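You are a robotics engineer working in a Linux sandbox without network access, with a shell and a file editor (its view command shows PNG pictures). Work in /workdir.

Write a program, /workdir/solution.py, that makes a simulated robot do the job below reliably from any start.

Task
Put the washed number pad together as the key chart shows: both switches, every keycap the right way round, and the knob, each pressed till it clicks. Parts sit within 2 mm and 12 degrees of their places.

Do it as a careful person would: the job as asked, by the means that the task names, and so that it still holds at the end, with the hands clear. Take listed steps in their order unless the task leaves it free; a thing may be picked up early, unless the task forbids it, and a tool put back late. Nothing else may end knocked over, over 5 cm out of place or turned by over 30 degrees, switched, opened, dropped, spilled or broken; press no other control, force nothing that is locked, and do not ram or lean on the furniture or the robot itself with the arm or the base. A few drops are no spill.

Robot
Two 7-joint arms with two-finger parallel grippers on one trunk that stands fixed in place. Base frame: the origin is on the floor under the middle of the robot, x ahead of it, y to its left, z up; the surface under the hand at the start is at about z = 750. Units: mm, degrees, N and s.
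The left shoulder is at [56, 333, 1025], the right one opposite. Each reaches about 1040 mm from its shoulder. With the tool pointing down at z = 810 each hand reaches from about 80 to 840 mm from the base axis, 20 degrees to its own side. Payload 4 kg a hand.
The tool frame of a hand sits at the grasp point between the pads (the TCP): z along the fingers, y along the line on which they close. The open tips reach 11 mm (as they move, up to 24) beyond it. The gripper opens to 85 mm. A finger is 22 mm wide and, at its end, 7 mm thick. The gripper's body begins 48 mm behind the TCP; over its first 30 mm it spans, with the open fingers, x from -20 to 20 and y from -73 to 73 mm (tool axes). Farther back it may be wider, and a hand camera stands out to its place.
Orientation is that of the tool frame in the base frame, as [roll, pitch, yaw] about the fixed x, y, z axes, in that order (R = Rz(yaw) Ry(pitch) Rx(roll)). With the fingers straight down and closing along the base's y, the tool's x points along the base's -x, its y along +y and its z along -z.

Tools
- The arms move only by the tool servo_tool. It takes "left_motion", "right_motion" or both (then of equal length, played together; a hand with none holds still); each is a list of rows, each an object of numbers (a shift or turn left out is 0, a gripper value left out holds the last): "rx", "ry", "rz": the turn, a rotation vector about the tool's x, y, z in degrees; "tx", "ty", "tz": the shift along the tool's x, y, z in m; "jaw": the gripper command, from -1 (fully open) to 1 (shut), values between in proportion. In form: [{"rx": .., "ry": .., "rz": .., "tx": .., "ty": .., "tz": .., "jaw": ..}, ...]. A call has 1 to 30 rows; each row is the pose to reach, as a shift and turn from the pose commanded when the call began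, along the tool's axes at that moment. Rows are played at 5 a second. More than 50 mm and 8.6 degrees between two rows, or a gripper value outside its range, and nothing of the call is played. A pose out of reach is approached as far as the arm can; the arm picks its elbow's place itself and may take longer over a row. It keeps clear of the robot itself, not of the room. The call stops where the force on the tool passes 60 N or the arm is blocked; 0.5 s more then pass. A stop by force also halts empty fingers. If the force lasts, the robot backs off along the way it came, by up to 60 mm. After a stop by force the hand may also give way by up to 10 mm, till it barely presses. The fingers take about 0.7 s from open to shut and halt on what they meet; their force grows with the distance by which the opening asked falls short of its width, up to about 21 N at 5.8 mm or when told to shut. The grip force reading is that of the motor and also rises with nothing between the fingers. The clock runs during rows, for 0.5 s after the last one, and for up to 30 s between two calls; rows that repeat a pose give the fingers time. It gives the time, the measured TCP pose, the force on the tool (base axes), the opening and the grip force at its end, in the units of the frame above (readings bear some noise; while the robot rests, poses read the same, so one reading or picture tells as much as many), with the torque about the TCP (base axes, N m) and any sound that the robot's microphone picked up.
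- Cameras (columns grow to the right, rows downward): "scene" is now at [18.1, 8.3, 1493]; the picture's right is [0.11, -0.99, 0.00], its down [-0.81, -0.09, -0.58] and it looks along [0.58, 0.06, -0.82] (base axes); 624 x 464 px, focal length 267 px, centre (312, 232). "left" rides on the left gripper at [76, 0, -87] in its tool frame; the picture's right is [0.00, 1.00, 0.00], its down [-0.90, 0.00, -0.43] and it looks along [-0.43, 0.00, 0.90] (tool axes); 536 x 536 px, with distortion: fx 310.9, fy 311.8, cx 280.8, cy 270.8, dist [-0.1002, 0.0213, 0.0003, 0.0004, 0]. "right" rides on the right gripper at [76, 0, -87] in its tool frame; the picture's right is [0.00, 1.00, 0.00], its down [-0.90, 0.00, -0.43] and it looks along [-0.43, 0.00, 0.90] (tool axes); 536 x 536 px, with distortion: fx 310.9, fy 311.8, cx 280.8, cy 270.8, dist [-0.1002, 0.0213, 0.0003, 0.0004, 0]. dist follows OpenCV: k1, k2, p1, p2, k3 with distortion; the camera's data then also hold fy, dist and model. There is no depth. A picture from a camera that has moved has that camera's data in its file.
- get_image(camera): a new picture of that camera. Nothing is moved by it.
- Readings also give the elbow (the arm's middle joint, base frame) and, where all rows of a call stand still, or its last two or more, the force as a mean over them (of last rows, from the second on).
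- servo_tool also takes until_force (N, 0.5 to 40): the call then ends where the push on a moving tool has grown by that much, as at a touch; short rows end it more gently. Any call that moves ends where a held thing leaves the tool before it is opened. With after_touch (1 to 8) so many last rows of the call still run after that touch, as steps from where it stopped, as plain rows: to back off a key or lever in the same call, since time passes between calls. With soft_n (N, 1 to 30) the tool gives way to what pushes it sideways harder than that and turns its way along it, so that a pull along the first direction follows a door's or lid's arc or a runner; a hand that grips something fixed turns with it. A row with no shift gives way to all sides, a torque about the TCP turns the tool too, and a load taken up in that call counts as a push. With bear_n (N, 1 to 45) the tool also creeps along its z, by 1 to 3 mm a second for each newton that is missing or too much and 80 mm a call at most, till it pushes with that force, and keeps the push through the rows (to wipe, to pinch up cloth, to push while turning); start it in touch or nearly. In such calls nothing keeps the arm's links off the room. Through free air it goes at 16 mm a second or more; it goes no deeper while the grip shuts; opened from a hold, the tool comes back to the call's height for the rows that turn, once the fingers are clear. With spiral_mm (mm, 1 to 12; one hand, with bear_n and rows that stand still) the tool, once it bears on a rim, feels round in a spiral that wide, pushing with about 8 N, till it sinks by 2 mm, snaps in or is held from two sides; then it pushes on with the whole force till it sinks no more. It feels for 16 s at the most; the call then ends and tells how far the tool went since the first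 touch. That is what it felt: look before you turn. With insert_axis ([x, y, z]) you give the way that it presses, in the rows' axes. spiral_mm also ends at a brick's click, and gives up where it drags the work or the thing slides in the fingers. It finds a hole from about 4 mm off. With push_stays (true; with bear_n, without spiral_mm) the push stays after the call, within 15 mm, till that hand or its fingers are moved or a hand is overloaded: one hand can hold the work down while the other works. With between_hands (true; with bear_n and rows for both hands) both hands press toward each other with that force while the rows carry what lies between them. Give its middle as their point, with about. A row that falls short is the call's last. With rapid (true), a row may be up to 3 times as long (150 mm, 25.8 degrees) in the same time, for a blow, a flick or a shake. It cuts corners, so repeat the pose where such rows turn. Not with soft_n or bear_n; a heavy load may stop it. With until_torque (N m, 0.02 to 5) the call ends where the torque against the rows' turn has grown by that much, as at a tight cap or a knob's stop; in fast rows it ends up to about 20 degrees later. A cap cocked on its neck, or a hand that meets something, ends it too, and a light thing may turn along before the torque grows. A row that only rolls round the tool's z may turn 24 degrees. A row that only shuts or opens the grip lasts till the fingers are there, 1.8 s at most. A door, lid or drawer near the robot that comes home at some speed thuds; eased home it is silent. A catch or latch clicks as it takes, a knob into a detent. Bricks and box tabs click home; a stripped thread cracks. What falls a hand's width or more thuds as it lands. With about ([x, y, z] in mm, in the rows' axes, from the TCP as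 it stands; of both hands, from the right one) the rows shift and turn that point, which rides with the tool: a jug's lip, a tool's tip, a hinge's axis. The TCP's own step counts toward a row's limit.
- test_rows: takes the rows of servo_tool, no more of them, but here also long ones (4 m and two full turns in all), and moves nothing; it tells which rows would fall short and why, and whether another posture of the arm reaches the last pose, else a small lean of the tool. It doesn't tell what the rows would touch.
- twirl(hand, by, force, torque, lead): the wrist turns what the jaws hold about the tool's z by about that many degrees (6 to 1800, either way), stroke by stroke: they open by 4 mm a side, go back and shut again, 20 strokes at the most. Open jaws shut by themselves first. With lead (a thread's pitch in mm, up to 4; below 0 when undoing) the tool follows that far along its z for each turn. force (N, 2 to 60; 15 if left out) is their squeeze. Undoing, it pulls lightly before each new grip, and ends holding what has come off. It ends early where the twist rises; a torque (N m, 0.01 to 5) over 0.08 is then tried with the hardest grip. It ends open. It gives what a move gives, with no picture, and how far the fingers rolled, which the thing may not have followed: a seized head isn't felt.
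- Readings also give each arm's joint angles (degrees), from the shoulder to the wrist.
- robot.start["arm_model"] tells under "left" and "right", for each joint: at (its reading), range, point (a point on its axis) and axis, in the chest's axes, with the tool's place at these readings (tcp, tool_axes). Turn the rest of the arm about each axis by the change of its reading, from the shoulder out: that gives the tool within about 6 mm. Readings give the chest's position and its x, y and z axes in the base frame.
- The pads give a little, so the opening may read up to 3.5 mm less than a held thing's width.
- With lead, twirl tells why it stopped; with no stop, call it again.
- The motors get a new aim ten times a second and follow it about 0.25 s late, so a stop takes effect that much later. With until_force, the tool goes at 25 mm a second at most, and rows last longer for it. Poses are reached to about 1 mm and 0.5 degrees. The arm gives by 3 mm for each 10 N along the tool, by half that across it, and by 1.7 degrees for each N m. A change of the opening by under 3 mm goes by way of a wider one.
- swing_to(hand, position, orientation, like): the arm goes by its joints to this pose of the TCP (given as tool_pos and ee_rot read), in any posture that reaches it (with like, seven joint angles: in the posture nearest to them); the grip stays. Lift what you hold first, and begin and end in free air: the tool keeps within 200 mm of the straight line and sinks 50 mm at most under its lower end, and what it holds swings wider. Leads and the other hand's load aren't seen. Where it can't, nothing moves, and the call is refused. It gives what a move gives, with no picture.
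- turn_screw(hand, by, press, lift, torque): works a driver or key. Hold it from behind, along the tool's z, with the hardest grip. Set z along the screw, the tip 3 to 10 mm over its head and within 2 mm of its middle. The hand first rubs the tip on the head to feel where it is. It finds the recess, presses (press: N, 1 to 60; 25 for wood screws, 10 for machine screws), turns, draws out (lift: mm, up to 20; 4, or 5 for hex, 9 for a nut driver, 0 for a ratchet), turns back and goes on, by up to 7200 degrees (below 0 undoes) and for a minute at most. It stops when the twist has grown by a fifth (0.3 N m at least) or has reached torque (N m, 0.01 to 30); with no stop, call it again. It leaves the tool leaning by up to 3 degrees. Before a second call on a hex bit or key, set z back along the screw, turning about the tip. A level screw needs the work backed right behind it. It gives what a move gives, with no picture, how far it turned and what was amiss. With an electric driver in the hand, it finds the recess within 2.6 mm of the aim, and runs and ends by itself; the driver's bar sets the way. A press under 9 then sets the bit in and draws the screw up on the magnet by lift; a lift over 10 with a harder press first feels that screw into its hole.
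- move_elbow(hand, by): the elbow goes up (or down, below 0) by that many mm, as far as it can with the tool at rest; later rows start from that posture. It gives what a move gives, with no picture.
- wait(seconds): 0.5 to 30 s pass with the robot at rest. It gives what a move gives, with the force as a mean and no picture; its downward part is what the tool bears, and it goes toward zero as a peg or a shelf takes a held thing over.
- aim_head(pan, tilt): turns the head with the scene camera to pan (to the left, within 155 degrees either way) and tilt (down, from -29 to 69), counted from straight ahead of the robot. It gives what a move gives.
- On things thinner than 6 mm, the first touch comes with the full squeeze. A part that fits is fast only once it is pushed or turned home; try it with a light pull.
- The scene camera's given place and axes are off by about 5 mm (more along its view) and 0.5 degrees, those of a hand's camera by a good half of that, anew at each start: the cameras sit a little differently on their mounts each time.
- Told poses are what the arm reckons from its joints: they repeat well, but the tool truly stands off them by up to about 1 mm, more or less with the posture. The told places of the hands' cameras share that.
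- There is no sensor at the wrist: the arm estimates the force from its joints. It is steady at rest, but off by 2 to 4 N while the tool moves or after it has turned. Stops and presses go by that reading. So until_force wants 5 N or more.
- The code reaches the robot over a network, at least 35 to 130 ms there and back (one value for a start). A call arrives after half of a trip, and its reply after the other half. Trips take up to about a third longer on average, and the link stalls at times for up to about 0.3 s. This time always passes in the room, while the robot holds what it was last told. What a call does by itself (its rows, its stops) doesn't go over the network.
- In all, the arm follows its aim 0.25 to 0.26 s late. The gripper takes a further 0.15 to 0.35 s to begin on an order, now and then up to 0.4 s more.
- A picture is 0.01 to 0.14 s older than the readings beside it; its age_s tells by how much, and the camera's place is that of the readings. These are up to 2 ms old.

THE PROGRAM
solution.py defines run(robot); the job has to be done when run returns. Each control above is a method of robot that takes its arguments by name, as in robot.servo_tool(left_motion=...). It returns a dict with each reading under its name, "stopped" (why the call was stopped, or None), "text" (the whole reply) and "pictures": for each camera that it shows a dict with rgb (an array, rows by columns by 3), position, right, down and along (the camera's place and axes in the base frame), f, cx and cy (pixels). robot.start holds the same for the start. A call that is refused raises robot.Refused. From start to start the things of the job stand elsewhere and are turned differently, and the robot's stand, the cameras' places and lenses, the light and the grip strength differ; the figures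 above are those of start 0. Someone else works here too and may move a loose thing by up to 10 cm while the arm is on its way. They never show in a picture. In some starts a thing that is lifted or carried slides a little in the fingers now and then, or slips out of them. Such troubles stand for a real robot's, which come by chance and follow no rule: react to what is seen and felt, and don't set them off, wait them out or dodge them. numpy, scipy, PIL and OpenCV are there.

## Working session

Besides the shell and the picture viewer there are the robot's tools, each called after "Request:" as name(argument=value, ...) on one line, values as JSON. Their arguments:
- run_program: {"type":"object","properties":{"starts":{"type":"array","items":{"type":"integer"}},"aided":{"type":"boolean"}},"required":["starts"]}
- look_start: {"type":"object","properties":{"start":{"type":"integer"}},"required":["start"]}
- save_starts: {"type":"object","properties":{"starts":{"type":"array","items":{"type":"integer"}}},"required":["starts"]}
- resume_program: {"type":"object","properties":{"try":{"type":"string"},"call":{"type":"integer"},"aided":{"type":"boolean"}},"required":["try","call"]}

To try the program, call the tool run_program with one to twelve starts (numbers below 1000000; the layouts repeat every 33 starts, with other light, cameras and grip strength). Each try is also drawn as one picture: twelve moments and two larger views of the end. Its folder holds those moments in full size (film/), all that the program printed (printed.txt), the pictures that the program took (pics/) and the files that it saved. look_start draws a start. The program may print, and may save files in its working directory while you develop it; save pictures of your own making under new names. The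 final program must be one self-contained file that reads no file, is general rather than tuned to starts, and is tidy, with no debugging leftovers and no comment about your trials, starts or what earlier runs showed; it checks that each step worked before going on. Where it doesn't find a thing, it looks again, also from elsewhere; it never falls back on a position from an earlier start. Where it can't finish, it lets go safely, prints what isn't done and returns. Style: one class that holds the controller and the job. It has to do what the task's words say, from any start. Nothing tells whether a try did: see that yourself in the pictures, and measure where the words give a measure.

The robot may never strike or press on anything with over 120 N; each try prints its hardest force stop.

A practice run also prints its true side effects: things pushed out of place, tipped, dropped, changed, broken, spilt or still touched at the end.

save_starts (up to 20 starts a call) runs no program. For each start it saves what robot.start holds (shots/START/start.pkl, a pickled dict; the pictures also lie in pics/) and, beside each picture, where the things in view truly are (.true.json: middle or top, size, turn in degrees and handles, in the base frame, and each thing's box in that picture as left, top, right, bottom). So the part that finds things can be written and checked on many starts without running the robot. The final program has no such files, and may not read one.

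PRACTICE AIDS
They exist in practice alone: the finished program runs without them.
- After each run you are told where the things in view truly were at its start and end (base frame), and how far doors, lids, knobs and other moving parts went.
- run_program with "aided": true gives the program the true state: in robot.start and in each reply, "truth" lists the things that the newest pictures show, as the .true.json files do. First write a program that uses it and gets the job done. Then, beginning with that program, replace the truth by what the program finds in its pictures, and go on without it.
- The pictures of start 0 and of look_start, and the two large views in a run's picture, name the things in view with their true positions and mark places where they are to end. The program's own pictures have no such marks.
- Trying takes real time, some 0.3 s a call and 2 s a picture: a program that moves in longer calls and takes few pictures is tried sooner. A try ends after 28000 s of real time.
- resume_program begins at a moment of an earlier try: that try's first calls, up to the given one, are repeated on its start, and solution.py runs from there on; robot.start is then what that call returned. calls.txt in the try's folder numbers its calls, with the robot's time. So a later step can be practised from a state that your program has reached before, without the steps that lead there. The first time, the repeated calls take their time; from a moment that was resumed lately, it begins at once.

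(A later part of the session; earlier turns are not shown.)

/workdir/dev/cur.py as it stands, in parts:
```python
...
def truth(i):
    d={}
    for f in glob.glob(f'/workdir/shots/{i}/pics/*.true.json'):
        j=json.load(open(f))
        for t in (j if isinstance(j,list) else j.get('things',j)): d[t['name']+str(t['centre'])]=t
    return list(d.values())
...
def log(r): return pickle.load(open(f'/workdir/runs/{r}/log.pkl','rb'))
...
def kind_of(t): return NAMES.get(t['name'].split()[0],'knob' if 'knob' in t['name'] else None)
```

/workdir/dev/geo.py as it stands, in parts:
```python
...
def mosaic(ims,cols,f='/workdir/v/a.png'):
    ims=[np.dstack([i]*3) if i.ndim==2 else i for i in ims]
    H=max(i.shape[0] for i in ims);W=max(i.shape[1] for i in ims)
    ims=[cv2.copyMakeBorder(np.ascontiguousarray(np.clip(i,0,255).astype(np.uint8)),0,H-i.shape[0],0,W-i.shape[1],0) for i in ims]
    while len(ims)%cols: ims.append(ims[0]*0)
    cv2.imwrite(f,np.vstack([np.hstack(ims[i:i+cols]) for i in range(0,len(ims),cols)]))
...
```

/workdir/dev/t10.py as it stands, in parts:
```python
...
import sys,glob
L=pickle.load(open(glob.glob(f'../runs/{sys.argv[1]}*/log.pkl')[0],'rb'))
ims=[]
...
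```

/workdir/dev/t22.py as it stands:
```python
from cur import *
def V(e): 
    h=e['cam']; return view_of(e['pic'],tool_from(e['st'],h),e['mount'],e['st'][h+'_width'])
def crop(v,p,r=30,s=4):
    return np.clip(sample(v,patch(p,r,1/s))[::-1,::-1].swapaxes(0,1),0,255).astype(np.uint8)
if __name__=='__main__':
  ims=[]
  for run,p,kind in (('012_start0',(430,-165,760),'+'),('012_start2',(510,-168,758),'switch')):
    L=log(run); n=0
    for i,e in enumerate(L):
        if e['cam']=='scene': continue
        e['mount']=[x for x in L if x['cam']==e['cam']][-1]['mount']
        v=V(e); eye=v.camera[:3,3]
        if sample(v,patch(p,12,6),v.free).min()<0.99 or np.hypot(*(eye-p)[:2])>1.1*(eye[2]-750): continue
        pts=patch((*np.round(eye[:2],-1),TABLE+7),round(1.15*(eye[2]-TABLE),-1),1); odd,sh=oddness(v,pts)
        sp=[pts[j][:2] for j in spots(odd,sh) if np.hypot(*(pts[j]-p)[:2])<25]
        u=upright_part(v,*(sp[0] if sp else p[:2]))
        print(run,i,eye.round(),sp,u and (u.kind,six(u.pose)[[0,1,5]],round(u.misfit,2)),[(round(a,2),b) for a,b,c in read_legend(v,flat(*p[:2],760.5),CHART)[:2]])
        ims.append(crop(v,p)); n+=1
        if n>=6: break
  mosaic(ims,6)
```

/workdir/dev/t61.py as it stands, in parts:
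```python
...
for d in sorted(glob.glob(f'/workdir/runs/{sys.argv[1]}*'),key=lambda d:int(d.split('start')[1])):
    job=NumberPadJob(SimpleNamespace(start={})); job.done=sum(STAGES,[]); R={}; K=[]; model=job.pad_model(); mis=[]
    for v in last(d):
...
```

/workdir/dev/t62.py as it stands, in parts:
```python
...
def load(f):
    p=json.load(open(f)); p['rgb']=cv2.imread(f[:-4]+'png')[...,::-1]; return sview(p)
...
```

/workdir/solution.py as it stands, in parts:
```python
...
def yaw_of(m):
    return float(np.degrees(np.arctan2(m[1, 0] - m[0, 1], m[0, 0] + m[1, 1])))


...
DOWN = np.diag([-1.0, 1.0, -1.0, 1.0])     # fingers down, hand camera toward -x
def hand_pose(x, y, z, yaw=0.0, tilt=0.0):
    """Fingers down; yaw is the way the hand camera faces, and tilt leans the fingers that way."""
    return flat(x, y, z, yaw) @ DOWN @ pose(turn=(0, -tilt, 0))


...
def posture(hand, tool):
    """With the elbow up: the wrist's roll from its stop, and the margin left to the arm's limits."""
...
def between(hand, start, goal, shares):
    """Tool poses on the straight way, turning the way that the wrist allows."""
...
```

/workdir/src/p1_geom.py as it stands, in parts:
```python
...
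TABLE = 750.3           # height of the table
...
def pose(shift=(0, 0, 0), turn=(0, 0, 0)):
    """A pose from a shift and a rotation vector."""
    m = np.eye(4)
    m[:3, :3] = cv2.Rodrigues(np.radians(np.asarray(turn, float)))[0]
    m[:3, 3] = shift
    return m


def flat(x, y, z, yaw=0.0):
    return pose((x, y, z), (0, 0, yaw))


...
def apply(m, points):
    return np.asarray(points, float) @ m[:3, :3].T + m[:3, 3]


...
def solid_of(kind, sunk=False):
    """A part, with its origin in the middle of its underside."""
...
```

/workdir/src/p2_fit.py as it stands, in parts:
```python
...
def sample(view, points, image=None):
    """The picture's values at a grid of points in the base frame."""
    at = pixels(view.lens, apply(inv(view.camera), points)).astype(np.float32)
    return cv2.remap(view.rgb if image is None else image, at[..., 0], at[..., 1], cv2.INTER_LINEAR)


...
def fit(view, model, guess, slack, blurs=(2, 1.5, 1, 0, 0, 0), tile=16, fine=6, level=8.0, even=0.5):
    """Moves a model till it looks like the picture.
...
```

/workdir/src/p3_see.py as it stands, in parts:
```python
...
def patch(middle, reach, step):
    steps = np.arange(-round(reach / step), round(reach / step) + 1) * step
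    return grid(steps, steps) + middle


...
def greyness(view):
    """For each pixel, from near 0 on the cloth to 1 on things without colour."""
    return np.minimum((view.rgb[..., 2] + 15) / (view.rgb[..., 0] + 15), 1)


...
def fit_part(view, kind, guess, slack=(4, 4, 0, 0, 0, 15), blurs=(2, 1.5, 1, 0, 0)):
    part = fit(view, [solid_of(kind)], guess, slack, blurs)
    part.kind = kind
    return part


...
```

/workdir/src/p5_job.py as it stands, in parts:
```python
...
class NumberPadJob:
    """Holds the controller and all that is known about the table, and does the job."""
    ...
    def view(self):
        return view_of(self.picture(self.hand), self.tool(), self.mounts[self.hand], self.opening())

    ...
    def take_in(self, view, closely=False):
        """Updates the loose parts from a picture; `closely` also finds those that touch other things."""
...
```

```bash
cd /workdir/dev; export OMP_NUM_THREADS=1; cat t62.py cur.py ed.py; cat wrap.py; python3 - <<'E'
import sys; sys.path.insert(0,'/workdir')
from solution import *
t=hand_pose(533.3,329.6,1002.3,0); h=hand_pose(400,560,1060,170)
print(posture('left',t),posture('left',h),[round(yaw_of(p@DOWN)) for p in between('left',t,h,np.linspace(0,1,5))])
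t=hand_pose(524,344,1018,0)
print(posture('left',t),posture('left',h),[round(yaw_of(p@DOWN)) for p in between('left',t,h,np.linspace(0,1,5))])
E
sed -i "s|^    job=NumberPadJob|    if 'All parts' not in open(d+'/printed.txt').read(): print(d[14:],'NOT FINISHED'); continue\n    job=NumberPadJob|" t61.py; timeout 500 python3 t61.py 032
```

```text
from cur import *
import cur
T={133:(669,-49,-90),236:(648,-142,-85),339:(723,-45,-82),442:(581,-47,-80),545:(697,-95,-87),648:(644,-165,-89),749:(737,-58,-95),849:(719,0,-84),951:(570,-50,-90),1035:(623,-161,-89)}
def load(f):
    p=json.load(open(f)); p['rgb']=cv2.imread(f[:-4]+'png')[...,::-1]; return sview(p)
def last(d,n=2): return [load(f) for f in sorted(glob.glob(d+'/pics/*t.json'),key=lambda f:int(f.split('/')[-1].split('_')[0]))[-n:]]
if __name__=='__main__':
  for s,(x,y,a) in T.items():
    job=NumberPadJob(SimpleNamespace(start={})); job.done=sum(STAGES,[])
    for v in last(f'/workdir/runs/030_start{s}'):
        v.free[385:]=0; N=[]; cur.NOTE=lambda *a:N.append(a)
        g=[((p[:2,3]-(x,y)).tolist(),round(yaw_of(p)-a),round(float(q),2)) for p,q in zip(find_pads(v)[:2],(0,0))]
        ok=job.spot_pad(v); ok2=job.fit_pad(v,flat(x,y,TABLE+PLATE,a))
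        print(s,[k[:2] for k in g],ok,ok2,N[-1][1][:3]-(x,y,766.1),round(N[-1][2],2))
import glob,pickle,json,sys,time
NOTE=print
for _f in sorted(glob.glob('/workdir/src/p[0-9]*.py')): exec(compile(open(_f).read(),_f,'exec'))
np.set_printoptions(precision=2,suppress=True,linewidth=170)
from geo import mosaic,gam
def six(m): return np.r_[m[:3,3],turn_of(m)]
def start(i): return pickle.load(open(f'/workdir/shots/{i}/start.pkl','rb'))
def truth(i):
    d={}
    for f in glob.glob(f'/workdir/shots/{i}/pics/*.true.json'):
        j=json.load(open(f))
        for t in (j if isinstance(j,list) else j.get('things',j)): d[t['name']+str(t['centre'])]=t
    return list(d.values())
def tool_from(st,h):
    m=np.eye(4); m[:3,:3]=Rotation.from_euler('xyz', st[h+'_ee_rot'], degrees=True).as_matrix(); m[:3,3]=st[h+'_tool_pos']; return m
def log(r): return pickle.load(open(f'/workdir/runs/{r}/log.pkl','rb'))
MOUNT0=np.array([[-0.0002478761856125295, -0.9001890405517655, -0.43549928797632786, 77.62077116183063], [0.9999949000783099, -0.0016097995969408141, 0.0027583260555242785, 0.5342363456543576], [-0.0031840814637036402, -0.4354963832407218, 0.9001848486891361, -89.7501353979754], [0.0, 0.0, 0.0, 1.0]])
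def hview(p,st,h,mount):
    w=st[h+'_width']/2; t=tip_of(2*w); free=np.ones((536,536),np.float32); L=lens_of(p)
    for g in (1,-1):
        P=[(x,g*y,z) for x in(-12,12) for y,z in((w-1,t),(w+9,t),(w-1,t-60),(w+45,t-45))]
        cv2.fillConvexPoly(free,cv2.convexHull(pixels(L,apply(inv(mount),P)).astype(np.int32)),0)
    free[390:]=0
    return SimpleNamespace(rgb=p['rgb'].astype(np.float32),lens=L,camera=tool_from(st,h)@mount,free=free)
def sview(p): return SimpleNamespace(rgb=p['rgb'].astype(np.float32),lens=lens_of(p),camera=camera_of(p),free=np.ones(p['rgb'].shape[:2],np.float32))
NAMES=dict(zip('lock divide times minus plus enter zero one two three four five six seven eight nine loose dot point'.split(),['Num','/','*','-','+','Enter']+list('0123456789')+['switch','.','.']))
def kind_of(t): return NAMES.get(t['name'].split()[0],'knob' if 'knob' in t['name'] else None)
def sub(f,a,b,n=1):
    p='/workdir/src/'+[x for x in __import__('os').listdir('/workdir/src') if x.startswith(f)][0]; s=open(p).read()
    assert s.count(a)==n,(s.count(a),a); open(p,'w').write(s.replace(a,b))
def span(f,a,b,new):
    p='/workdir/src/'+[x for x in __import__('os').listdir('/workdir/src') if x.startswith(f)][0]; s=open(p).read()
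    assert s.count(a)==1,(s.count(a),a); i=s.index(a); j=s.index(b,i+1) if b else len(s); open(p,'w').write(s[:i]+new+s[j:])


import pickle, traceback
def six(m): return np.r_[m[:3,3],turn_of(m)]
_LOG=[]; _N=[0]; _JOB=[None]
def NOTE(*a):
    open('say.txt','a').write(f'{_N[0]} p{len(_LOG)-1} '+' '.join(str(np.round(x,2).tolist()) if isinstance(x,(np.ndarray,float)) else str(x) for x in a)+'\n')
def KEEP(**k): _LOG[-1].update(k)
import time as _t
_T0=_t.time()
class Spy:
    def __init__(s,r): s.r=r; s.start=r.start; s.Refused=r.Refused; s.st=dict(r.start)
    def __getattr__(s,n):
        def f(**k):
            if _N[0]>1400 or len(_LOG)>300 or _t.time()-_T0>3300: raise RuntimeError('practice cap')
            _N[0]+=1; o=getattr(s.r,n)(**k); j=_JOB[0]
            if n=='get_image':
                c=k['camera']; p=dict(o['pictures'][c]); p['rgb']=cv2.imencode('.png',p['rgb'])[1] if 0 else p['rgb']
                if 'heard' in o['text']: NOTE('   > pic',o['text'][-200:])
                _LOG.append(dict(pic=p,cam=c,tag=str(_N[0]),truth=o.get('truth'),st={a:b for a,b in s.st.items() if a not in('pictures','arm_model')},mount=j.mounts.get(c),pad=j.pad,chart=j.chart,done=list(j.done)))
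            else:
                s.st.update(o); h=j.hand
                x=[l[:150] for l in o['text'].split('\n') if not l.startswith(('left_','right_','chest','head','time_s','left joints','right joints'))]
                x=[l for l in x if 'by as much as was asked' not in l and not l.startswith('stops so far')]
                open('moves.txt','a').write(f"{_N[0]} {o['time_s']} {h} {o[h+'_tool_pos']} {o[h+'_ee_rot']} F{o[h+'_wrist_force']} w{o[h+'_width']} {o[h+'_joint angles']}\n")
                if x or np.linalg.norm(o[h+'_wrist_force'])>9: NOTE('   >',*x,o[h+'_wrist_force'])
            return o
        return f
def run(robot):
    job=_JOB[0]=NumberPadJob(Spy(robot))
    try: (EXPERIMENT(job) if 'EXPERIMENT' in globals() else job.run())
    except Exception: NOTE(traceback.format_exc()); print(traceback.format_exc()[-600:])
    NOTE('wall',_t.time()-_T0)
    pickle.dump(_LOG,open('log.pkl','wb'))
(np.float64(0.04842236710079664), np.float64(-9.951577632899204)) (np.float64(135.92280471986928), np.float64(33.70490611909324)) [0, 42, 85, 128, 170]
(np.float64(358.2717723495015), np.float64(-23.271772349501475)) (np.float64(135.92280471986928), np.float64(33.70490611909324)) [0, -48, -95, -143, 170]
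032_start1122 [0.1, 0.08] worst cap shift 0.2 mm, turn 1.6 deg; knob shift 0.2, height +0.6
032_start1157 [0.1, 0.08] worst cap shift 0.1 mm, turn 1.6 deg; knob shift 0.2, height +0.7
032_start1192 [0.09, 0.07] worst cap shift 0.2 mm, turn 3.7 deg; knob shift 0.3, height +0.8
032_start1227 [0.6, 0.13] worst cap shift 1.8 mm, turn 4.0 deg; knob shift 1.7, height -1.9
032_start1262 [0.07, 0.06] worst cap shift 0.1 mm, turn 2.0 deg; knob shift 0.2, height +0.7
032_start1297 [0.12, 0.09] worst cap shift 0.3 mm, turn 4.4 deg; knob shift 0.1, height +0.3
032_start1334 NOT FINISHED
032_start1372 [0.12, 0.11] worst cap shift 0.1 mm, turn 1.5 deg; knob shift 0.3, height +0.8
032_start1412 [0.11, 0.08] worst cap shift 0.2 mm, turn 5.2 deg; knob shift 0.3, height +1.1
032_start1447 [0.07, 0.07] worst cap shift 0.2 mm, turn 1.2 deg; knob shift 0.2, height +0.8
```

View /workdir/v/a.png

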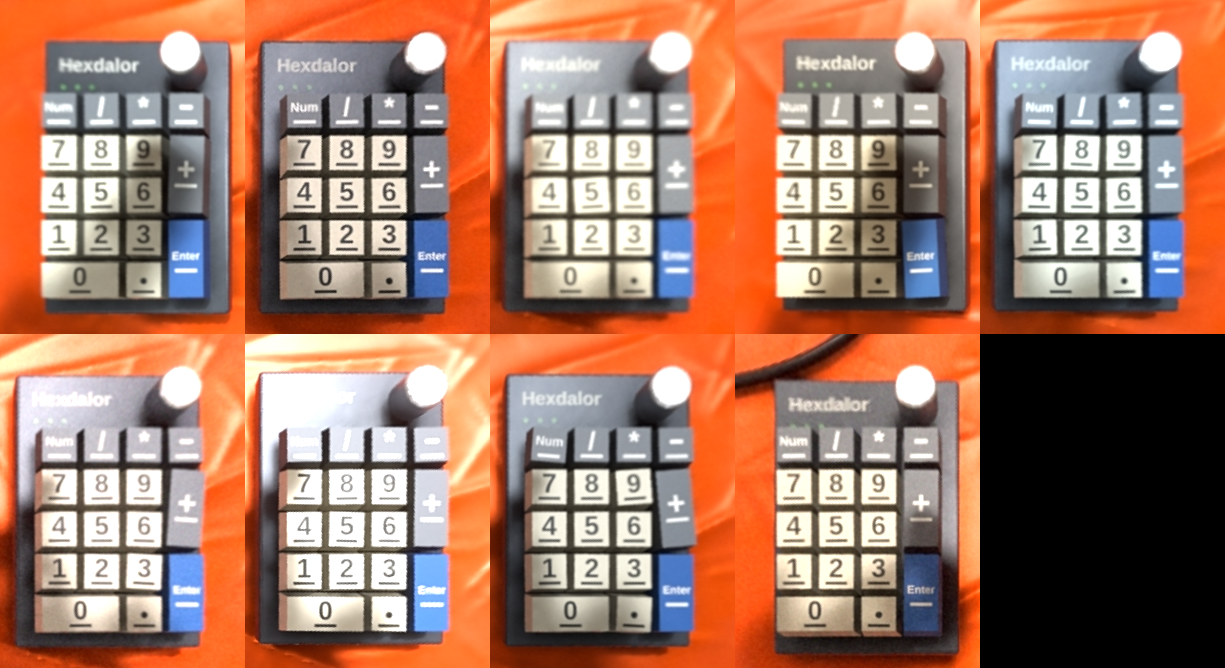

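```bash
cd /workdir; cp solution.py dev/final_032.py; cp -r src src_bak5; grep -n "def park" -A22 src/p5_job.py; grep -n "def approach" -A24 src/p5_job.py; ls runs/032_start1227/pics | grep png | tr '\n' ' '
```

```text
139:    def park(self):
140-        """Takes the hand up and aside, and brings the arm into its home posture."""
141-        side = HANDS[self.hand]
142-        home = hand_pose(400, 560 * side, 1060, 170 * side)
143-        self.rise()
144-        for _ in range(3):
145-            if self.tool()[2, 3] < ALOFT:
146-                self.travel(home)
147-        if self.tool()[2, 3] < ALOFT:
148-            raise Setback("the arm does not get out of the way")
149-        like = np.array([-34 * side, 14, 0, 88, 0, 78, 44])
150-        if apart(self.tool(), home) > 20 or abs(like - self.state[self.hand + "_joint angles"]).max() > 45:
151-            angles = Rotation.from_matrix(home[:3, :3]).as_euler("xyz", degrees=True)
152-            self.call("swing_to", hand=self.hand, position=home[:3, 3].tolist(), orientation=angles.tolist(),
153-                      like=like.tolist())
154-        if apart(self.tool(), home) > 20:
155-            raise Setback("the arm does not get out of the way")
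156-
157-    def use(self, hand):
158-        if hand != self.hand:
159-            self.park()
160-            self.hand = hand
161-
427:    def approach(self, part, site):
428-        """Brings the hand over an upright part and measures it from there, till place and plan agree."""
429-        for _ in range(4):
430-            self.forget(part)
431-            planned = self.hover(self.grips(part, site))
432-            view = self.view()
433-            self.take_in(view, closely=gap_to(part.pose[:3, 3], self.pad, PAD_SIZE) < 25)
434-            self.take_in_spot(view, middle_of(part))
435-            seen = [other for other in self.loose if other.kind == part.kind]
436-            if not seen:
437-                break
438-            before, part = part, min(seen, key=lambda other: apart(other.pose, part.pose))
439-            if apart(before.pose, part.pose) < 12 and part.distance < CLOSE + 90:
440-                for grip in self.grips(part, site):
441-                    at_hand = grip.hand == self.hand and alike(self.tool(), grip.tool, 70, 25)
442-                    if at_hand and grip.cost < planned.cost + 15:
443-                        return part, grip
444-        self.failed_grips.append(planned.tool)
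445-        raise Setback("not where it was seen")
446-
447-    def settle(self, goal):
448-        """Comes down on a pose in steps, each taking up the error of the last; tells whether the way was free."""
449-        unloaded = self.state[self.hand + "_wrist_force"][2]
450-        return all(self.move(raised(goal, height)) and self.state[self.hand + "_wrist_force"][2] < unloaded + 6
451-                   for height in (7, 3, 0))
000_left.png 000_right.png 000_scene.png 009_scene.png 011_left.png 014_left.png 016_left.png 018_left.png 022_right.png 024_right.png 027_right.png 029_right.png 032_right.png 041_right.png 058_left.png 068_left.png 083_left.png 093_left.png 097_left.png 099_left.png 110_right.png 120_right.png 124_right.png 126_right.png 141_left.png 150_left.png 155_left.png 157_left.png 167_left.png 176_left.png 180_left.png 182_left.png 192_left.png 201_left.png 205_left.png 207_left.png 217_left.png 226_left.png 230_left.png 232_left.png 241_left.png 250_left.png 254_left.png 256_left.png 264_left.png 273_left.png 277_left.png 279_left.png 288_left.png 296_left.png 301_left.png 303_left.png 311_left.png 320_left.png 324_left.png 326_left.png 334_left.png 343_left.png 347_left.png 349_left.png 358_left.png 367_left.png 371_left.png 373_left.png 382_left.png 390_left.png 394_left.png 396_left.png 406_left.png 414_left.png 418_left.png 420_left.png 429_left.png 437_left.png 441_left.png 443_left.png 452_left.png 461_left.png 465_left.png 468_left.png 477_left.png 479_left.png 481_left.png 497_left.png 500_left.png 508_left.png 512_left.png 514_left.png 522_left.png 524_left.png 527_left.png 530_left.png 533_left.png 535_left.png 537_left.png 540_left.png 544_left.png 546_left.png 548_left.png 551_left.png 553_left.png 562_left.png 575_left.png 578_left.png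 
```

Request:
save_starts(starts=[2001,2002,2003,2004,2005,2006,2007,2008,2009,2010,2011,2012,2013,2014,2015,2016,2017,2018,2019,1227])

```text
shots/2001: start.pkl, pics/000_scene.true.json, pics/000_right.true.json, pics/000_left.true.json
shots/2002: start.pkl, pics/000_scene.true.json, pics/000_right.true.json, pics/000_left.true.json
shots/2003: start.pkl, pics/000_scene.true.json, pics/000_right.true.json, pics/000_left.true.json
shots/2004: start.pkl, pics/000_scene.true.json, pics/000_right.true.json, pics/000_left.true.json
shots/2005: start.pkl, pics/000_scene.true.json, pics/000_right.true.json, pics/000_left.true.json
shots/2006: start.pkl, pics/000_scene.true.json, pics/000_right.true.json, pics/000_left.true.json
shots/2007: start.pkl, pics/000_scene.true.json, pics/000_right.true.json, pics/000_left.true.json
shots/2008: start.pkl, pics/000_scene.true.json, pics/000_right.true.json, pics/000_left.true.json
shots/2009: start.pkl, pics/000_scene.true.json, pics/000_right.true.json, pics/000_left.true.json
shots/2010: start.pkl, pics/000_scene.true.json, pics/000_right.true.json, pics/000_left.true.json
shots/2011: start.pkl, pics/000_scene.true.json, pics/000_right.true.json, pics/000_left.true.json
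shots/2012: start.pkl, pics/000_scene.true.json, pics/000_right.true.json, pics/000_left.true.json
shots/2013: start.pkl, pics/000_scene.true.json, pics/000_right.true.json, pics/000_left.true.json
shots/2014: start.pkl, pics/000_scene.true.json, pics/000_right.true.json, pics/000_left.true.json
shots/2015: start.pkl, pics/000_scene.true.json, pics/000_right.true.json, pics/000_left.true.json
shots/2016: start.pkl, pics/000_scene.true.json, pics/000_right.true.json, pics/000_left.true.json
shots/2017: start.pkl, pics/000_scene.true.json, pics/000_right.true.json, pics/000_left.true.json
shots/2018: start.pkl, pics/000_scene.true.json, pics/000_right.true.json, pics/000_left.true.json
shots/2019: start.pkl, pics/000_scene.true.json, pics/000_right.true.json, pics/000_left.true.json
shots/1227: start.pkl, pics/000_scene.true.json, pics/000_right.true.json, pics/000_left.true.json
```

Request:
save_starts(starts=[2020,2021,2022,2023,2024,2025,2026,2027,2028,2029,2030,2031,2032,2033,2034,2035,2036,2037,236,339])

```text
shots/2020: start.pkl, pics/000_scene.true.json, pics/000_right.true.json, pics/000_left.true.json
shots/2021: start.pkl, pics/000_scene.true.json, pics/000_right.true.json, pics/000_left.true.json
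shots/2022: start.pkl, pics/000_scene.true.json, pics/000_right.true.json, pics/000_left.true.json
shots/2023: start.pkl, pics/000_scene.true.json, pics/000_right.true.json, pics/000_left.true.json
shots/2024: start.pkl, pics/000_scene.true.json, pics/000_right.true.json, pics/000_left.true.json
shots/2025: start.pkl, pics/000_scene.true.json, pics/000_right.true.json, pics/000_left.true.json
shots/2026: start.pkl, pics/000_scene.true.json, pics/000_right.true.json, pics/000_left.true.json
shots/2027: start.pkl, pics/000_scene.true.json, pics/000_right.true.json, pics/000_left.true.json
shots/2028: start.pkl, pics/000_scene.true.json, pics/000_right.true.json, pics/000_left.true.json
shots/2029: start.pkl, pics/000_scene.true.json, pics/000_right.true.json, pics/000_left.true.json
shots/2030: start.pkl, pics/000_scene.true.json, pics/000_right.true.json, pics/000_left.true.json
shots/2031: start.pkl, pics/000_scene.true.json, pics/000_right.true.json, pics/000_left.true.json
shots/2032: start.pkl, pics/000_scene.true.json, pics/000_right.true.json, pics/000_left.true.json
shots/2033: start.pkl, pics/000_scene.true.json, pics/000_right.true.json, pics/000_left.true.json
shots/2034: start.pkl, pics/000_scene.true.json, pics/000_right.true.json, pics/000_left.true.json
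shots/2035: start.pkl, pics/000_scene.true.json, pics/000_right.true.json, pics/000_left.true.json
shots/2036: start.pkl, pics/000_scene.true.json, pics/000_right.true.json, pics/000_left.true.json
shots/2037: start.pkl, pics/000_scene.true.json, pics/000_right.true.json, pics/000_left.true.json
shots/236: start.pkl, pics/000_scene.true.json, pics/000_right.true.json, pics/000_left.true.json
shots/339: start.pkl, pics/000_scene.true.json, pics/000_right.true.json, pics/000_left.true.json
```

```bash
cd /workdir/dev; export OMP_NUM_THREADS=1; cat > t70.py <<'E'
from t62 import *
d='/workdir/runs/032_start1227/pics/'
ims=[]
for n in (522,524,527,530,533,535,537,540,544,546,548,551):
    im=cv2.imread(d+f'{n}_left.png'); j=json.load(open(d+f'{n}_left.json')); print(n,j['position'],j['along'])
    cv2.putText(im,str(n),(5,25),0,0.8,(0,255,0),2); ims.append(cv2.resize(im,(360,360),interpolation=cv2.INTER_AREA))
mosaic(ims,4)
for t in truth(1227):
    if 'knob' in t['name']: print(t)
for t in truth(236):
    if 'point' in t['name']: print(t)
E
python3 t70.py
```

```text
522 [663.3, 314.7, 921.8] [-0.2618, -0.1477, -0.9537]
524 [605.2, 278.6, 1013.9] [-0.1365, -0.2287, -0.9639]
527 [567.6, 352.7, 929.4] [0.2371, -0.418, -0.8769]
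530 [567.2, 215.5, 929.2] [0.2382, 0.4121, -0.8794]
533 [641.2, 336.7, 921.6] [-0.1548, -0.2526, -0.9551]
535 [601.0, 280.2, 1013.9] [-0.2322, -0.1323, -0.9636]
537 [568.5, 352.5, 929.3] [0.2327, -0.4126, -0.8808]
540 [567.6, 216.5, 929.5] [0.2444, 0.4086, -0.8794]
544 [611.1, 346.7, 920.7] [-0.0158, -0.3025, -0.953]
546 [600.8, 282.9, 1014.2] [-0.2707, -0.0018, -0.9627]
548 [567.7, 352.5, 929.4] [0.2414, -0.4085, -0.8802]
551 [568.1, 216.7, 930.4] [0.234, 0.4069, -0.8831]
```

View /workdir/v/a.png

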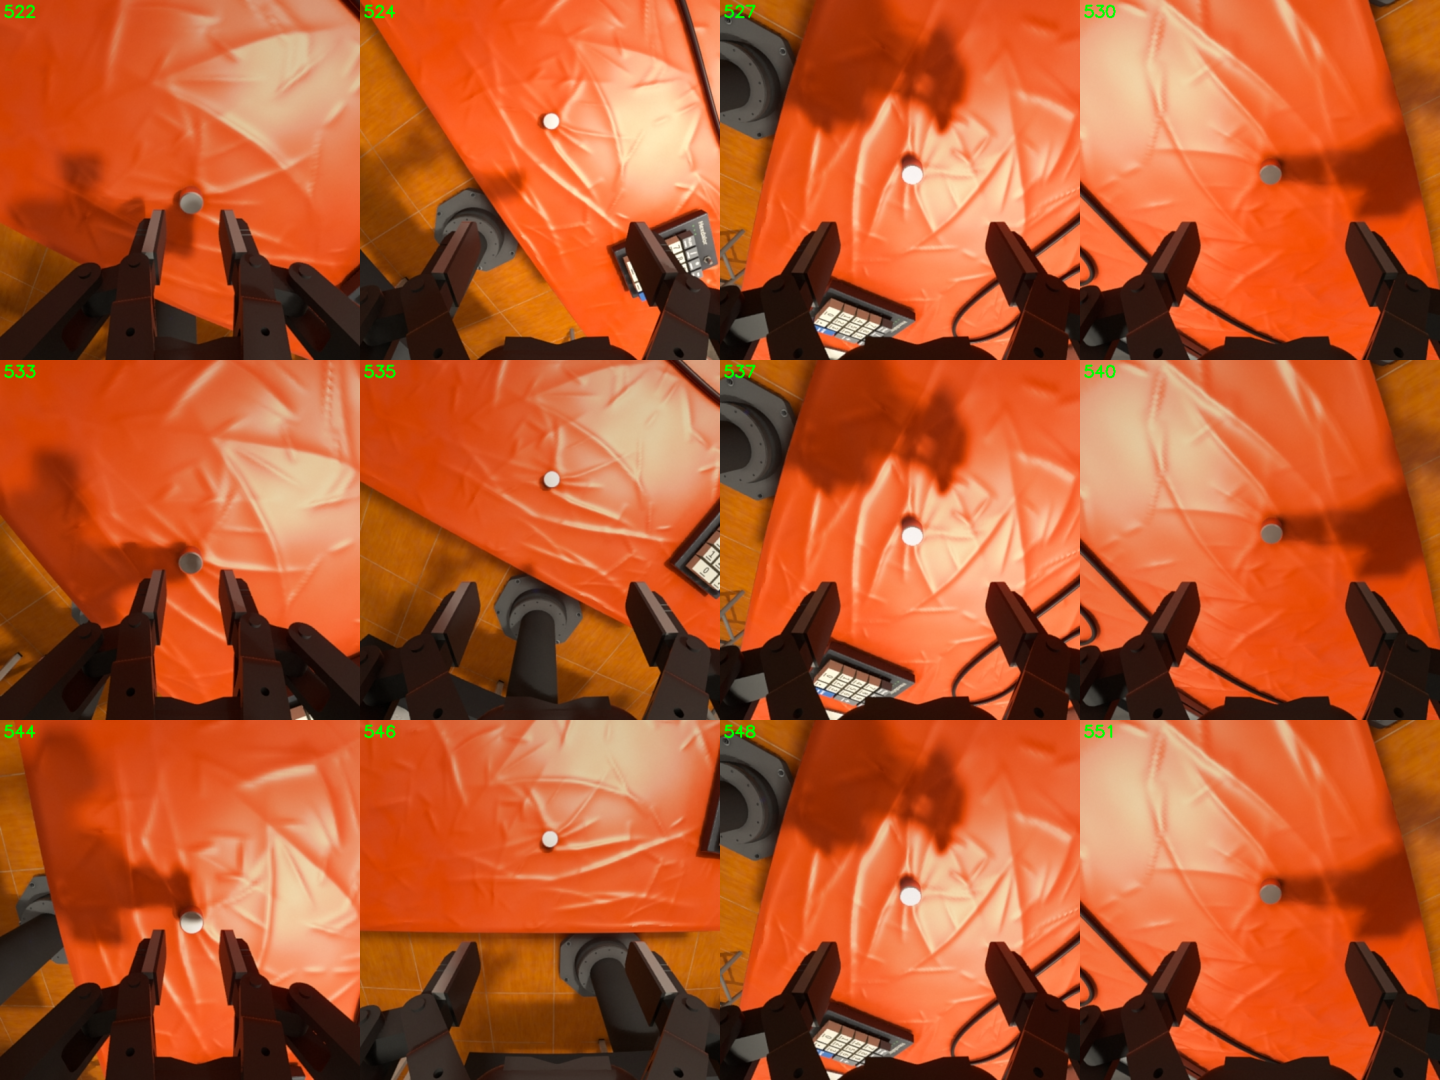

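```bash
cd /workdir/dev; export OMP_NUM_THREADS=1; cat > t71.py <<'E'
from t62 import *
d='/workdir/runs/032_start1227/pics/'
pt=np.array([604,281,TABLE+7.])
for n in (522,524,527,530,533,535,537,540,544,546,548,551,553):
    v=load(d+f'{n}_left.json'); v.free[330:]=0
    blurs = np.array([2, 2, 1.2, 1.2, 0.8]) * v.lens[0] / np.linalg.norm(v.camera[:3, 3] - pt)
    k = fit(v, [solid_of("knob")], flat(*pt[:2],TABLE), (4, 4, 0, 0, 0, 0), blurs, tile=64, fine=3)
    k = fit_part(v, "knob", k.pose, (4, 4, 0, 0, 0, 0))
    print(n,k.pose[:2,3],round(k.misfit,2),k.colours['top'],round(k.colours['top'][2]/k.colours['top'][0],2),k.colours['ground'],round(k.colours['ground'][2]/k.colours['ground'][0],2))
E
timeout 200 python3 t71.py; cat bench.py | head -60; ls -la bench*.pkl false.pkl; ls ../runs | wc -l; du -sh ../runs
```

```text
522 [604.86 280.67] 0.34 [128.68 114.17 101.36] 0.79 [187.16  65.84  17.51] 0.09
524 [607.54 281.46] 0.22 [251.85 239.23 225.19] 0.89 [249.84 107.57  49.84] 0.2
527 [604.98 282.39] 0.76 [241.94 212.63 200.28] 0.83 [244.55 132.79  86.93] 0.36
530 [605.09 285.16] 0.52 [137.17 109.33  92.05] 0.67 [220.03  80.67  24.03] 0.11
533 [605.8  280.99] 0.48 [96.42 73.12 59.61] 0.62 [182.32  64.21  18.16] 0.1
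535 [606.48 281.21] 0.23 [222.94 212.79 201.77] 0.91 [219.98  99.85  50.51] 0.23
537 [604.33 281.94] 0.74 [238.56 200.2  183.13] 0.77 [243.27 132.14  87.26] 0.36
540 [605.37 285.27] 0.57 [129.84 102.83  86.29] 0.66 [206.43  75.48  22.33] 0.11
544 [605.95 280.53] 0.93 [165.88 135.25 116.58] 0.7 [183.66  68.09  23.25] 0.13
546 [604.95 281.21] 0.17 [226.27 215.47 204.43] 0.9 [220.35  96.1   45.63] 0.21
548 [605.09 282.21] 0.82 [232.68 203.97 191.95] 0.82 [237.09 127.66  82.85] 0.35
551 [605.28 285.35] 0.47 [132.5  105.81  89.2 ] 0.67 [212.86  78.09  23.42] 0.11
553 [604.25 281.39] 0.07 [205.17 197.08 183.51] 0.89 [231.91  81.79  18.9 ] 0.08
from t22 import *
from multiprocessing import Pool
cv2.setNumThreads(1)
B=pickle.load(open(sys.argv[1] if len(sys.argv)>1 else 'bench.pkl','rb'))
def work(n):
    e=B[n]; v=V(e); job=NumberPadJob(SimpleNamespace(start={})); job.pad=e['pad']; job.chart=e['chart']
    t=time.process_time(); job.take_in(v); t=time.process_time()-t; o=[]
    for p in job.loose:
        near=[x for x in e['things'] if np.hypot(*(np.array(x['centre'][:2])-p.pose[:2,3]))<14]
        tr=near[0] if near else None; k=tr and kind_of(tr)
        err=np.hypot(*(np.array(tr['centre'][:2])-p.pose[:2,3])) if tr else 0
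        ye=abs(wrap(yaw_of(p.pose)-tr['yaw'],{'switch':180,'knob':1}.get(k,360))) if tr else 0
        c=getattr(p,'colours',{})
        o.append(dict(n=n,name=e['name'],true=k,kind=p.kind,err=err,ye=ye,d=p.distance,misfit=getattr(p,'misfit',9),like=getattr(p,'likeness',0),xy=p.pose[:2,3],col=c,im=crop(v,(*p.pose[:2,3],757),24,3)[...,::-1]))
    return o,t
if __name__=='__main__':
    with Pool(2) as P: R=P.map(work,range(len(B)))
    print('cpu/pic',np.mean([t for o,t in R])); R=[x for o,t in R for x in o]; pickle.dump(R,open('bench_out.pkl','wb'))
    bad=[x for x in R if x['true']!=x['kind'] or x['kind'] and (x['err']>(2.2 if x['d']<300 else 4) or x['ye']>8 and (x['d']<300 or x['kind']!='switch'))]
    print('spots',len(R),'real',sum(bool(x['true']) for x in R),'none',sum(not x['true'] for x in R),'bad',len(bad))
    ims=[]
    for x in bad[:60]:
        im=x['im'].copy(); s=f"{x['true']}>{x['kind']} {x['misfit']:.2f}"; 
        cv2.putText(im,s,(1,11),0,0.4,(255,255,255),1); cv2.putText(im,f"#{x['n']} d{x['d']:.0f} e{x['err']:.1f} y{x['ye']:.0f}",(1,140),0,0.38,(255,255,255),1); ims.append(im)
    if ims: mosaic(ims,10)
-rw-r--r-- 1 agent agent 101676908 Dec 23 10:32 bench.pkl
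-rw-r--r-- 1 agent agent  39177340 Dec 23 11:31 bench_out.pkl
-rw-r--r-- 1 agent agent  41597090 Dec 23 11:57 false.pkl
90
8.6G	../runs
```

```bash
cd /workdir/dev; export OMP_NUM_THREADS=1; cat t22.py bench_make.py; cat > t71.py <<'E'
from t62 import *
d='/workdir/runs/032_start1227/pics/'
pt=np.array([604,281,TABLE+7.]); ims=[]
for n in (522,524,527,530,533,535,544,553):
    v=load(d+f'{n}_left.json'); v.free[330:]=0
    blurs = np.array([2, 2, 1.2, 1.2, 0.8]) * v.lens[0] / np.linalg.norm(v.camera[:3, 3] - pt)
    k = fit(v, [solid_of("knob")], flat(*pt[:2],TABLE), (4, 4, 0, 0, 0, 0), blurs, tile=64, fine=3)
    k = fit_part(v, "knob", k.pose, (4, 4, 0, 0, 0, 0))
    im=np.clip(sample(v,patch(apply(k.pose,(0,0,15)),24,1/6)),0,255).astype(np.uint8)[...,::-1].copy()
    cv2.circle(im,(144,144),int(9.6*6),(0,255,0),1); cv2.putText(im,f'{n} {k.misfit:.2f}',(3,20),0,0.6,(255,255,255),2); ims.append(im)
    g=sample(v,patch(apply(k.pose,(0,0,15)),24,1/6),greyness(v)); ims.append(np.dstack([(g*255).astype(np.uint8)]*3))
mosaic(ims,4)
E
timeout 200 python3 t71.py
```

```text
from cur import *
def V(e): 
    h=e['cam']; return view_of(e['pic'],tool_from(e['st'],h),e['mount'],e['st'][h+'_width'])
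def crop(v,p,r=30,s=4):
    return np.clip(sample(v,patch(p,r,1/s))[::-1,::-1].swapaxes(0,1),0,255).astype(np.uint8)
if __name__=='__main__':
  ims=[]
  for run,p,kind in (('012_start0',(430,-165,760),'+'),('012_start2',(510,-168,758),'switch')):
    L=log(run); n=0
    for i,e in enumerate(L):
        if e['cam']=='scene': continue
        e['mount']=[x for x in L if x['cam']==e['cam']][-1]['mount']
        v=V(e); eye=v.camera[:3,3]
        if sample(v,patch(p,12,6),v.free).min()<0.99 or np.hypot(*(eye-p)[:2])>1.1*(eye[2]-750): continue
        pts=patch((*np.round(eye[:2],-1),TABLE+7),round(1.15*(eye[2]-TABLE),-1),1); odd,sh=oddness(v,pts)
        sp=[pts[j][:2] for j in spots(odd,sh) if np.hypot(*(pts[j]-p)[:2])<25]
        u=upright_part(v,*(sp[0] if sp else p[:2]))
        print(run,i,eye.round(),sp,u and (u.kind,six(u.pose)[[0,1,5]],round(u.misfit,2)),[(round(a,2),b) for a,b,c in read_legend(v,flat(*p[:2],760.5),CHART)[:2]])
        ims.append(crop(v,p)); n+=1
        if n>=6: break
  mosaic(ims,6)
from t22 import *
import random
random.seed(1)
EXTRA={0:[dict(name='zero',centre=[439,62.5,755],yaw=28.5),dict(name='dot',centre=[463.6,333,755],yaw=-69.5),dict(name='enter',centre=[473,-254.6,755],yaw=60.5),dict(name='knob',centre=[519.3,342.3,758],yaw=0)],2:[dict(name='knob',centre=[545,213,758],yaw=0)],14:[dict(name='zero',centre=[603,48,755],yaw=166),dict(name='dot',centre=[667,146,755],yaw=40),dict(name='knob',centre=[699,152,758],yaw=0),dict(name='knob',centre=[699,294,758],yaw=0)]}
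def collect(run,st,maxn):
    L=log(run); T0=list({t['name']+str(t['centre']):t for t in truth(st%33)+[t for e in L for t in e['truth'] or []] if kind_of(t)}.values())+EXTRA.get(st,[])
    idx=[i for i,e in enumerate(L) if e['cam']!='scene' and 'kind' not in e]
    idx=idx[:11]+random.sample(idx[11:],min(maxn,len(idx)-11))
    out=[]
    for i in idx:
        e=L[i]; e['mount']=[x for x in L if x['cam']==e['cam']][-1]['mount']; e['pad']=L[max(i,10)]['pad']; e['chart']=L[-1]['chart']
        e['things']=[t for t in (e['truth'] or [])+T0 if kind_of(t) and t['centre'][2]<762]; e['name']=f'{run[4:]}:{i}'
        out.append(e)
    return out
if __name__=='__main__':
    B=collect('012_start0',0,28)+collect('012_start2',2,28)+collect('012_start14',14,28)
    pickle.dump(B,open('bench.pkl','wb')); print(len(B))
```

View /workdir/v/a.png

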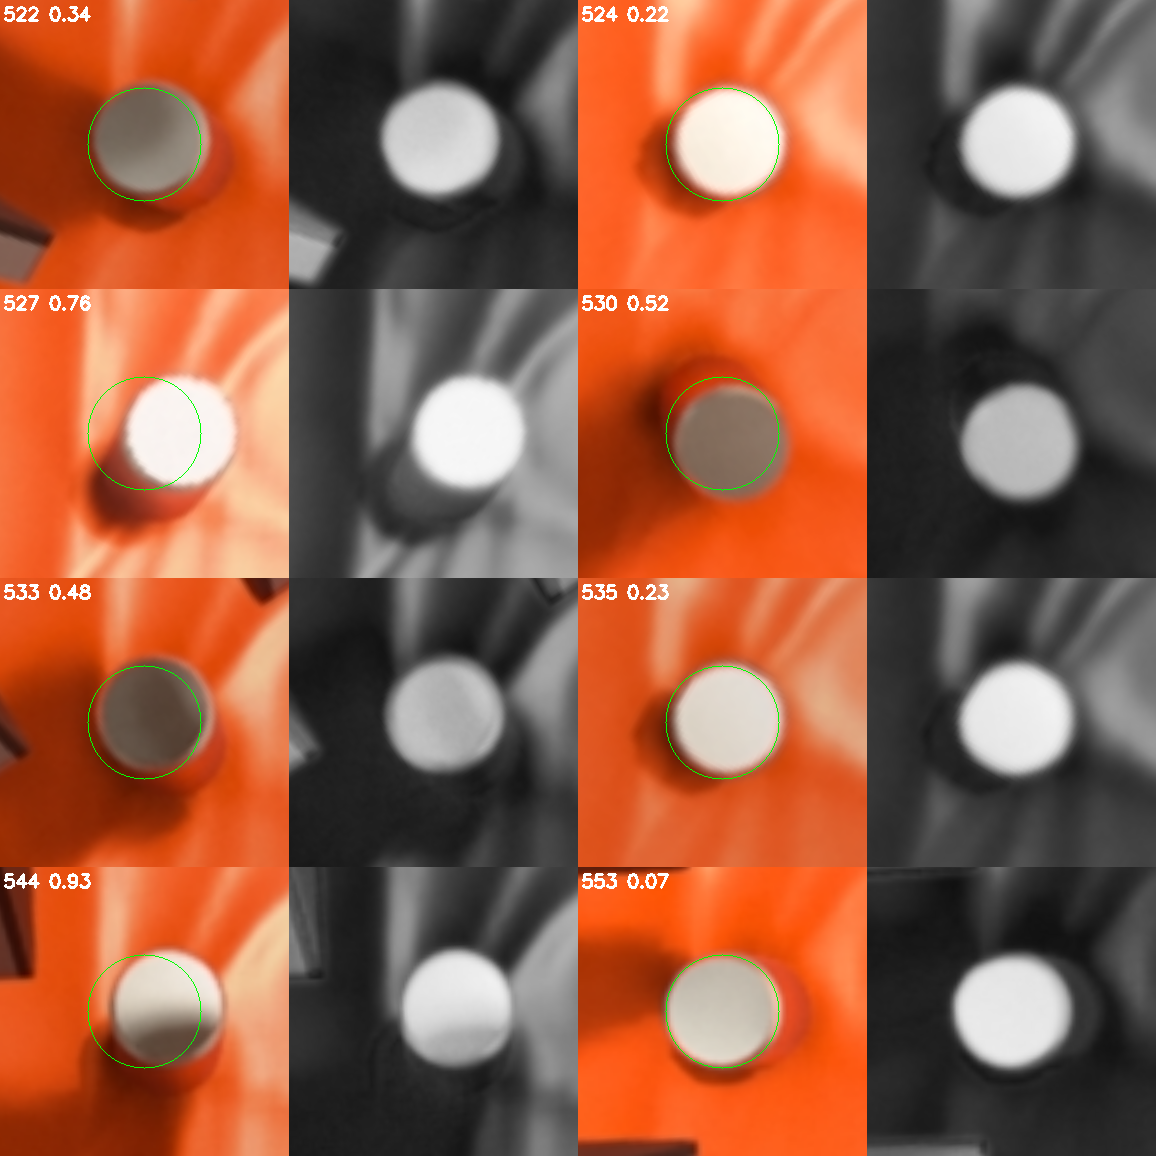

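```bash
cd /workdir/dev; export OMP_NUM_THREADS=1; ls ../runs/*/log.pkl | sed 's|../runs/||;s|/log.pkl||' | tr '\n' ' '; cat > t72.py <<'E'
from t22 import *
import cur,random
from multiprocessing import Pool
cv2.setNumThreads(1); cur.NOTE=lambda *a:None
def work(f):
    run=f.split('/')[-2]; L=log(run); out=[]; random.seed(1)
    idx=[i for i,e in enumerate(L) if e['cam']!='scene' and e.get('truth') and e.get('mount') is not None]
    if len(idx)<12: return []
    def knob(e): return [t for t in e['truth'] if 'knob' in t['name'] and t['centre'][2]<763]
    def near(e): 
        k=knob(e); return k and np.hypot(*(np.array(k[0]['centre'])-e['pic']['position'])[:2])<1.1*(e['pic']['position'][2]-755)
    c=[i for i in idx[8:] if near(L[i])]
    pick=[i for i in idx[:8] if near(L[i])]+random.sample(idx[:8],1)+random.sample(c,min(4,len(c)))+c[-2:]+random.sample(idx[8:],2)
    for i in sorted(set(pick)):
        e=L[i]; e['mount']=[x for x in L if x['cam']==e['cam']][-1]['mount']; e['pad']=L[max(i,10)]['pad']; e['chart']=L[-1]['chart']; e['name']=f'{run}:{i}'
        e['near']=[t for x in L[max(0,i-3):i+4] for t in x.get('truth') or [] if kind_of(t) and t['centre'][2]<763]
        e['pic']=dict(e['pic'],rgb=cv2.imencode('.png',e['pic']['rgb'])[1]); out.append(e)
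    return out
if __name__=='__main__':
    fs=[f for f in sorted(glob.glob('/workdir/runs/*/log.pkl')) if int(f.split('/')[-2][:3])>=14]
    with Pool(2) as P: R=P.map(work,fs)
    R=sum(R,[]); print(len(fs),len(R)); pickle.dump(R,open('knobs.pkl','wb'))
E
timeout 500 python3 t72.py; python3 - <<'E'
import pickle
L=pickle.load(open('/workdir/dev/lying.pkl','rb')); print(type(L),len(L)); x=L[0]; print(type(x), x.keys() if isinstance(x,dict) else [type(a) for a in x])
E
grep -l lying.pkl *.py
```

```text
004_start0 005_start0 006_start0 007_start0 009_start0 010_start0 012_start0 012_start14 012_start2 013_start0 014_start14 015_start0 016_start14 017_start0 018_start14 019_start1 019_start10 019_start12 019_start15 019_start3 019_start4 019_start5 019_start6 019_start7 019_start9 020_start12 021_start12 022_start12 023_start10 024_start0 024_start11 024_start13 024_start14 024_start2 024_start8 025_start16 025_start17 025_start18 025_start19 025_start20 025_start21 026_start16 026_start18 026_start20 026_start21 026_start22 026_start23 026_start24 026_start25 027_start24 027_start5 027_start9 028_start26 028_start27 028_start28 028_start29 029_start26 029_start28 029_start30 029_start31 029_start32 031_start236 031_start339 031_start648 54 170
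<class 'list'> 43
<class 'dict'> dict_keys(['name', 'e', 'top', 'kind', 'spot', 'truth'])
t38.py
t40.py
t42.py
t43.py
t44.py
t45.py
```

```bash
cd /workdir/dev; export OMP_NUM_THREADS=1; cat > t72.py <<'E'
from t22 import *
import cur,random
from multiprocessing import Pool
cv2.setNumThreads(1); cur.NOTE=lambda *a:None
def work(f):
    run=f.split('/')[-2]; L=log(run); out=[]; random.seed(1)
    idx=[i for i,e in enumerate(L) if e['cam']!='scene' and e.get('mount') is not None]
    if len(idx)<25: return []
    pick=random.sample(idx[:8],2)+idx[:2]+random.sample(idx[8:],3)+idx[-6:-3]
    for i in sorted(set(pick)):
        e=L[i]; e['mount']=[x for x in L if x['cam']==e['cam']][-1]['mount']; e['pad']=L[max(i,10)]['pad']; e['chart']=L[-1]['chart']; e['name']=f'{run}:{i}'
        if e['pad'] is None or e['chart'] is None: continue
        v=V(e); job=NumberPadJob(SimpleNamespace(start={})); job.pad=e['pad']; job.chart=e['chart']; job.done=e.get('done',[])
        old=cur.upright_part; S=[]
        def spy(view,point):
            p=old(view,point); S.append(dict(point=point,free=cv2.imencode('.png',(view.free*255).astype(np.uint8))[1],kind=p and p.kind,pose=p and p.pose,misfit=p and p.misfit)); return p
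        cur.upright_part=spy
        try: job.take_in(v)
        except Exception as x: print(run,i,x)
        cur.upright_part=old
        e['spots']=S; e['pic']=dict(e['pic'],rgb=cv2.imencode('.png',e['pic']['rgb'])[1]); out.append({k:e[k] for k in ('pic','cam','st','mount','truth','name','spots')})
    return out
if __name__=='__main__':
    fs=[f for f in sorted(glob.glob('/workdir/runs/*/log.pkl')) if int(f.split('/')[-2][:3])>=17]
    with Pool(2) as P: R=P.map(work,fs,1)
    R=sum(R,[]); print(len(fs),len(R),Counter(s['kind'] for e in R for s in e['spots'])); pickle.dump(R,open('knobs.pkl','wb'))
E
time timeout 570 python3 t72.py; cat t45.py | head -30
```

```text
51 444 Counter({None: 779, 'switch': 187, '-': 179, 'knob': 171, '6': 153, '2': 149, '/': 146, '0': 143, 'Num': 137, '4': 130, '3': 126, '8': 124, '7': 121, '.': 120, '5': 106, '9': 102, '1': 100, '*': 99, '+': 71, 'Enter': 65})
from t22 import *
C=[c for c in pickle.load(open('lying.pkl','rb')) if c['truth'] or c['kind'] in('knob','0')]
F=pickle.load(open('false.pkl','rb'))
def has(c):
    o=''
    for e in c['e']:
        v=V(e); eye=v.camera[:3,3]
        pts=patch((*np.round(eye[:2],-1),TABLE+7),round(1.15*(eye[2]-TABLE),-1),1); odd,sh=oddness(v,pts)
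        o+=str(len([1 for j in spots(odd,sh) if np.hypot(*(pts[j]-c['spot'])[:2])<16]))
    return o
print([has(c) for c in C]); h=[has(c) for c in F]; print(h)
mosaic([crop(V(c['e'][0]),c['spot'],24,2.5)[...,::-1] for c,x in zip(F,h) if x.strip('0')],10)
real	1m51.690s
user	3m32.300s
sys	0m5.174s
```

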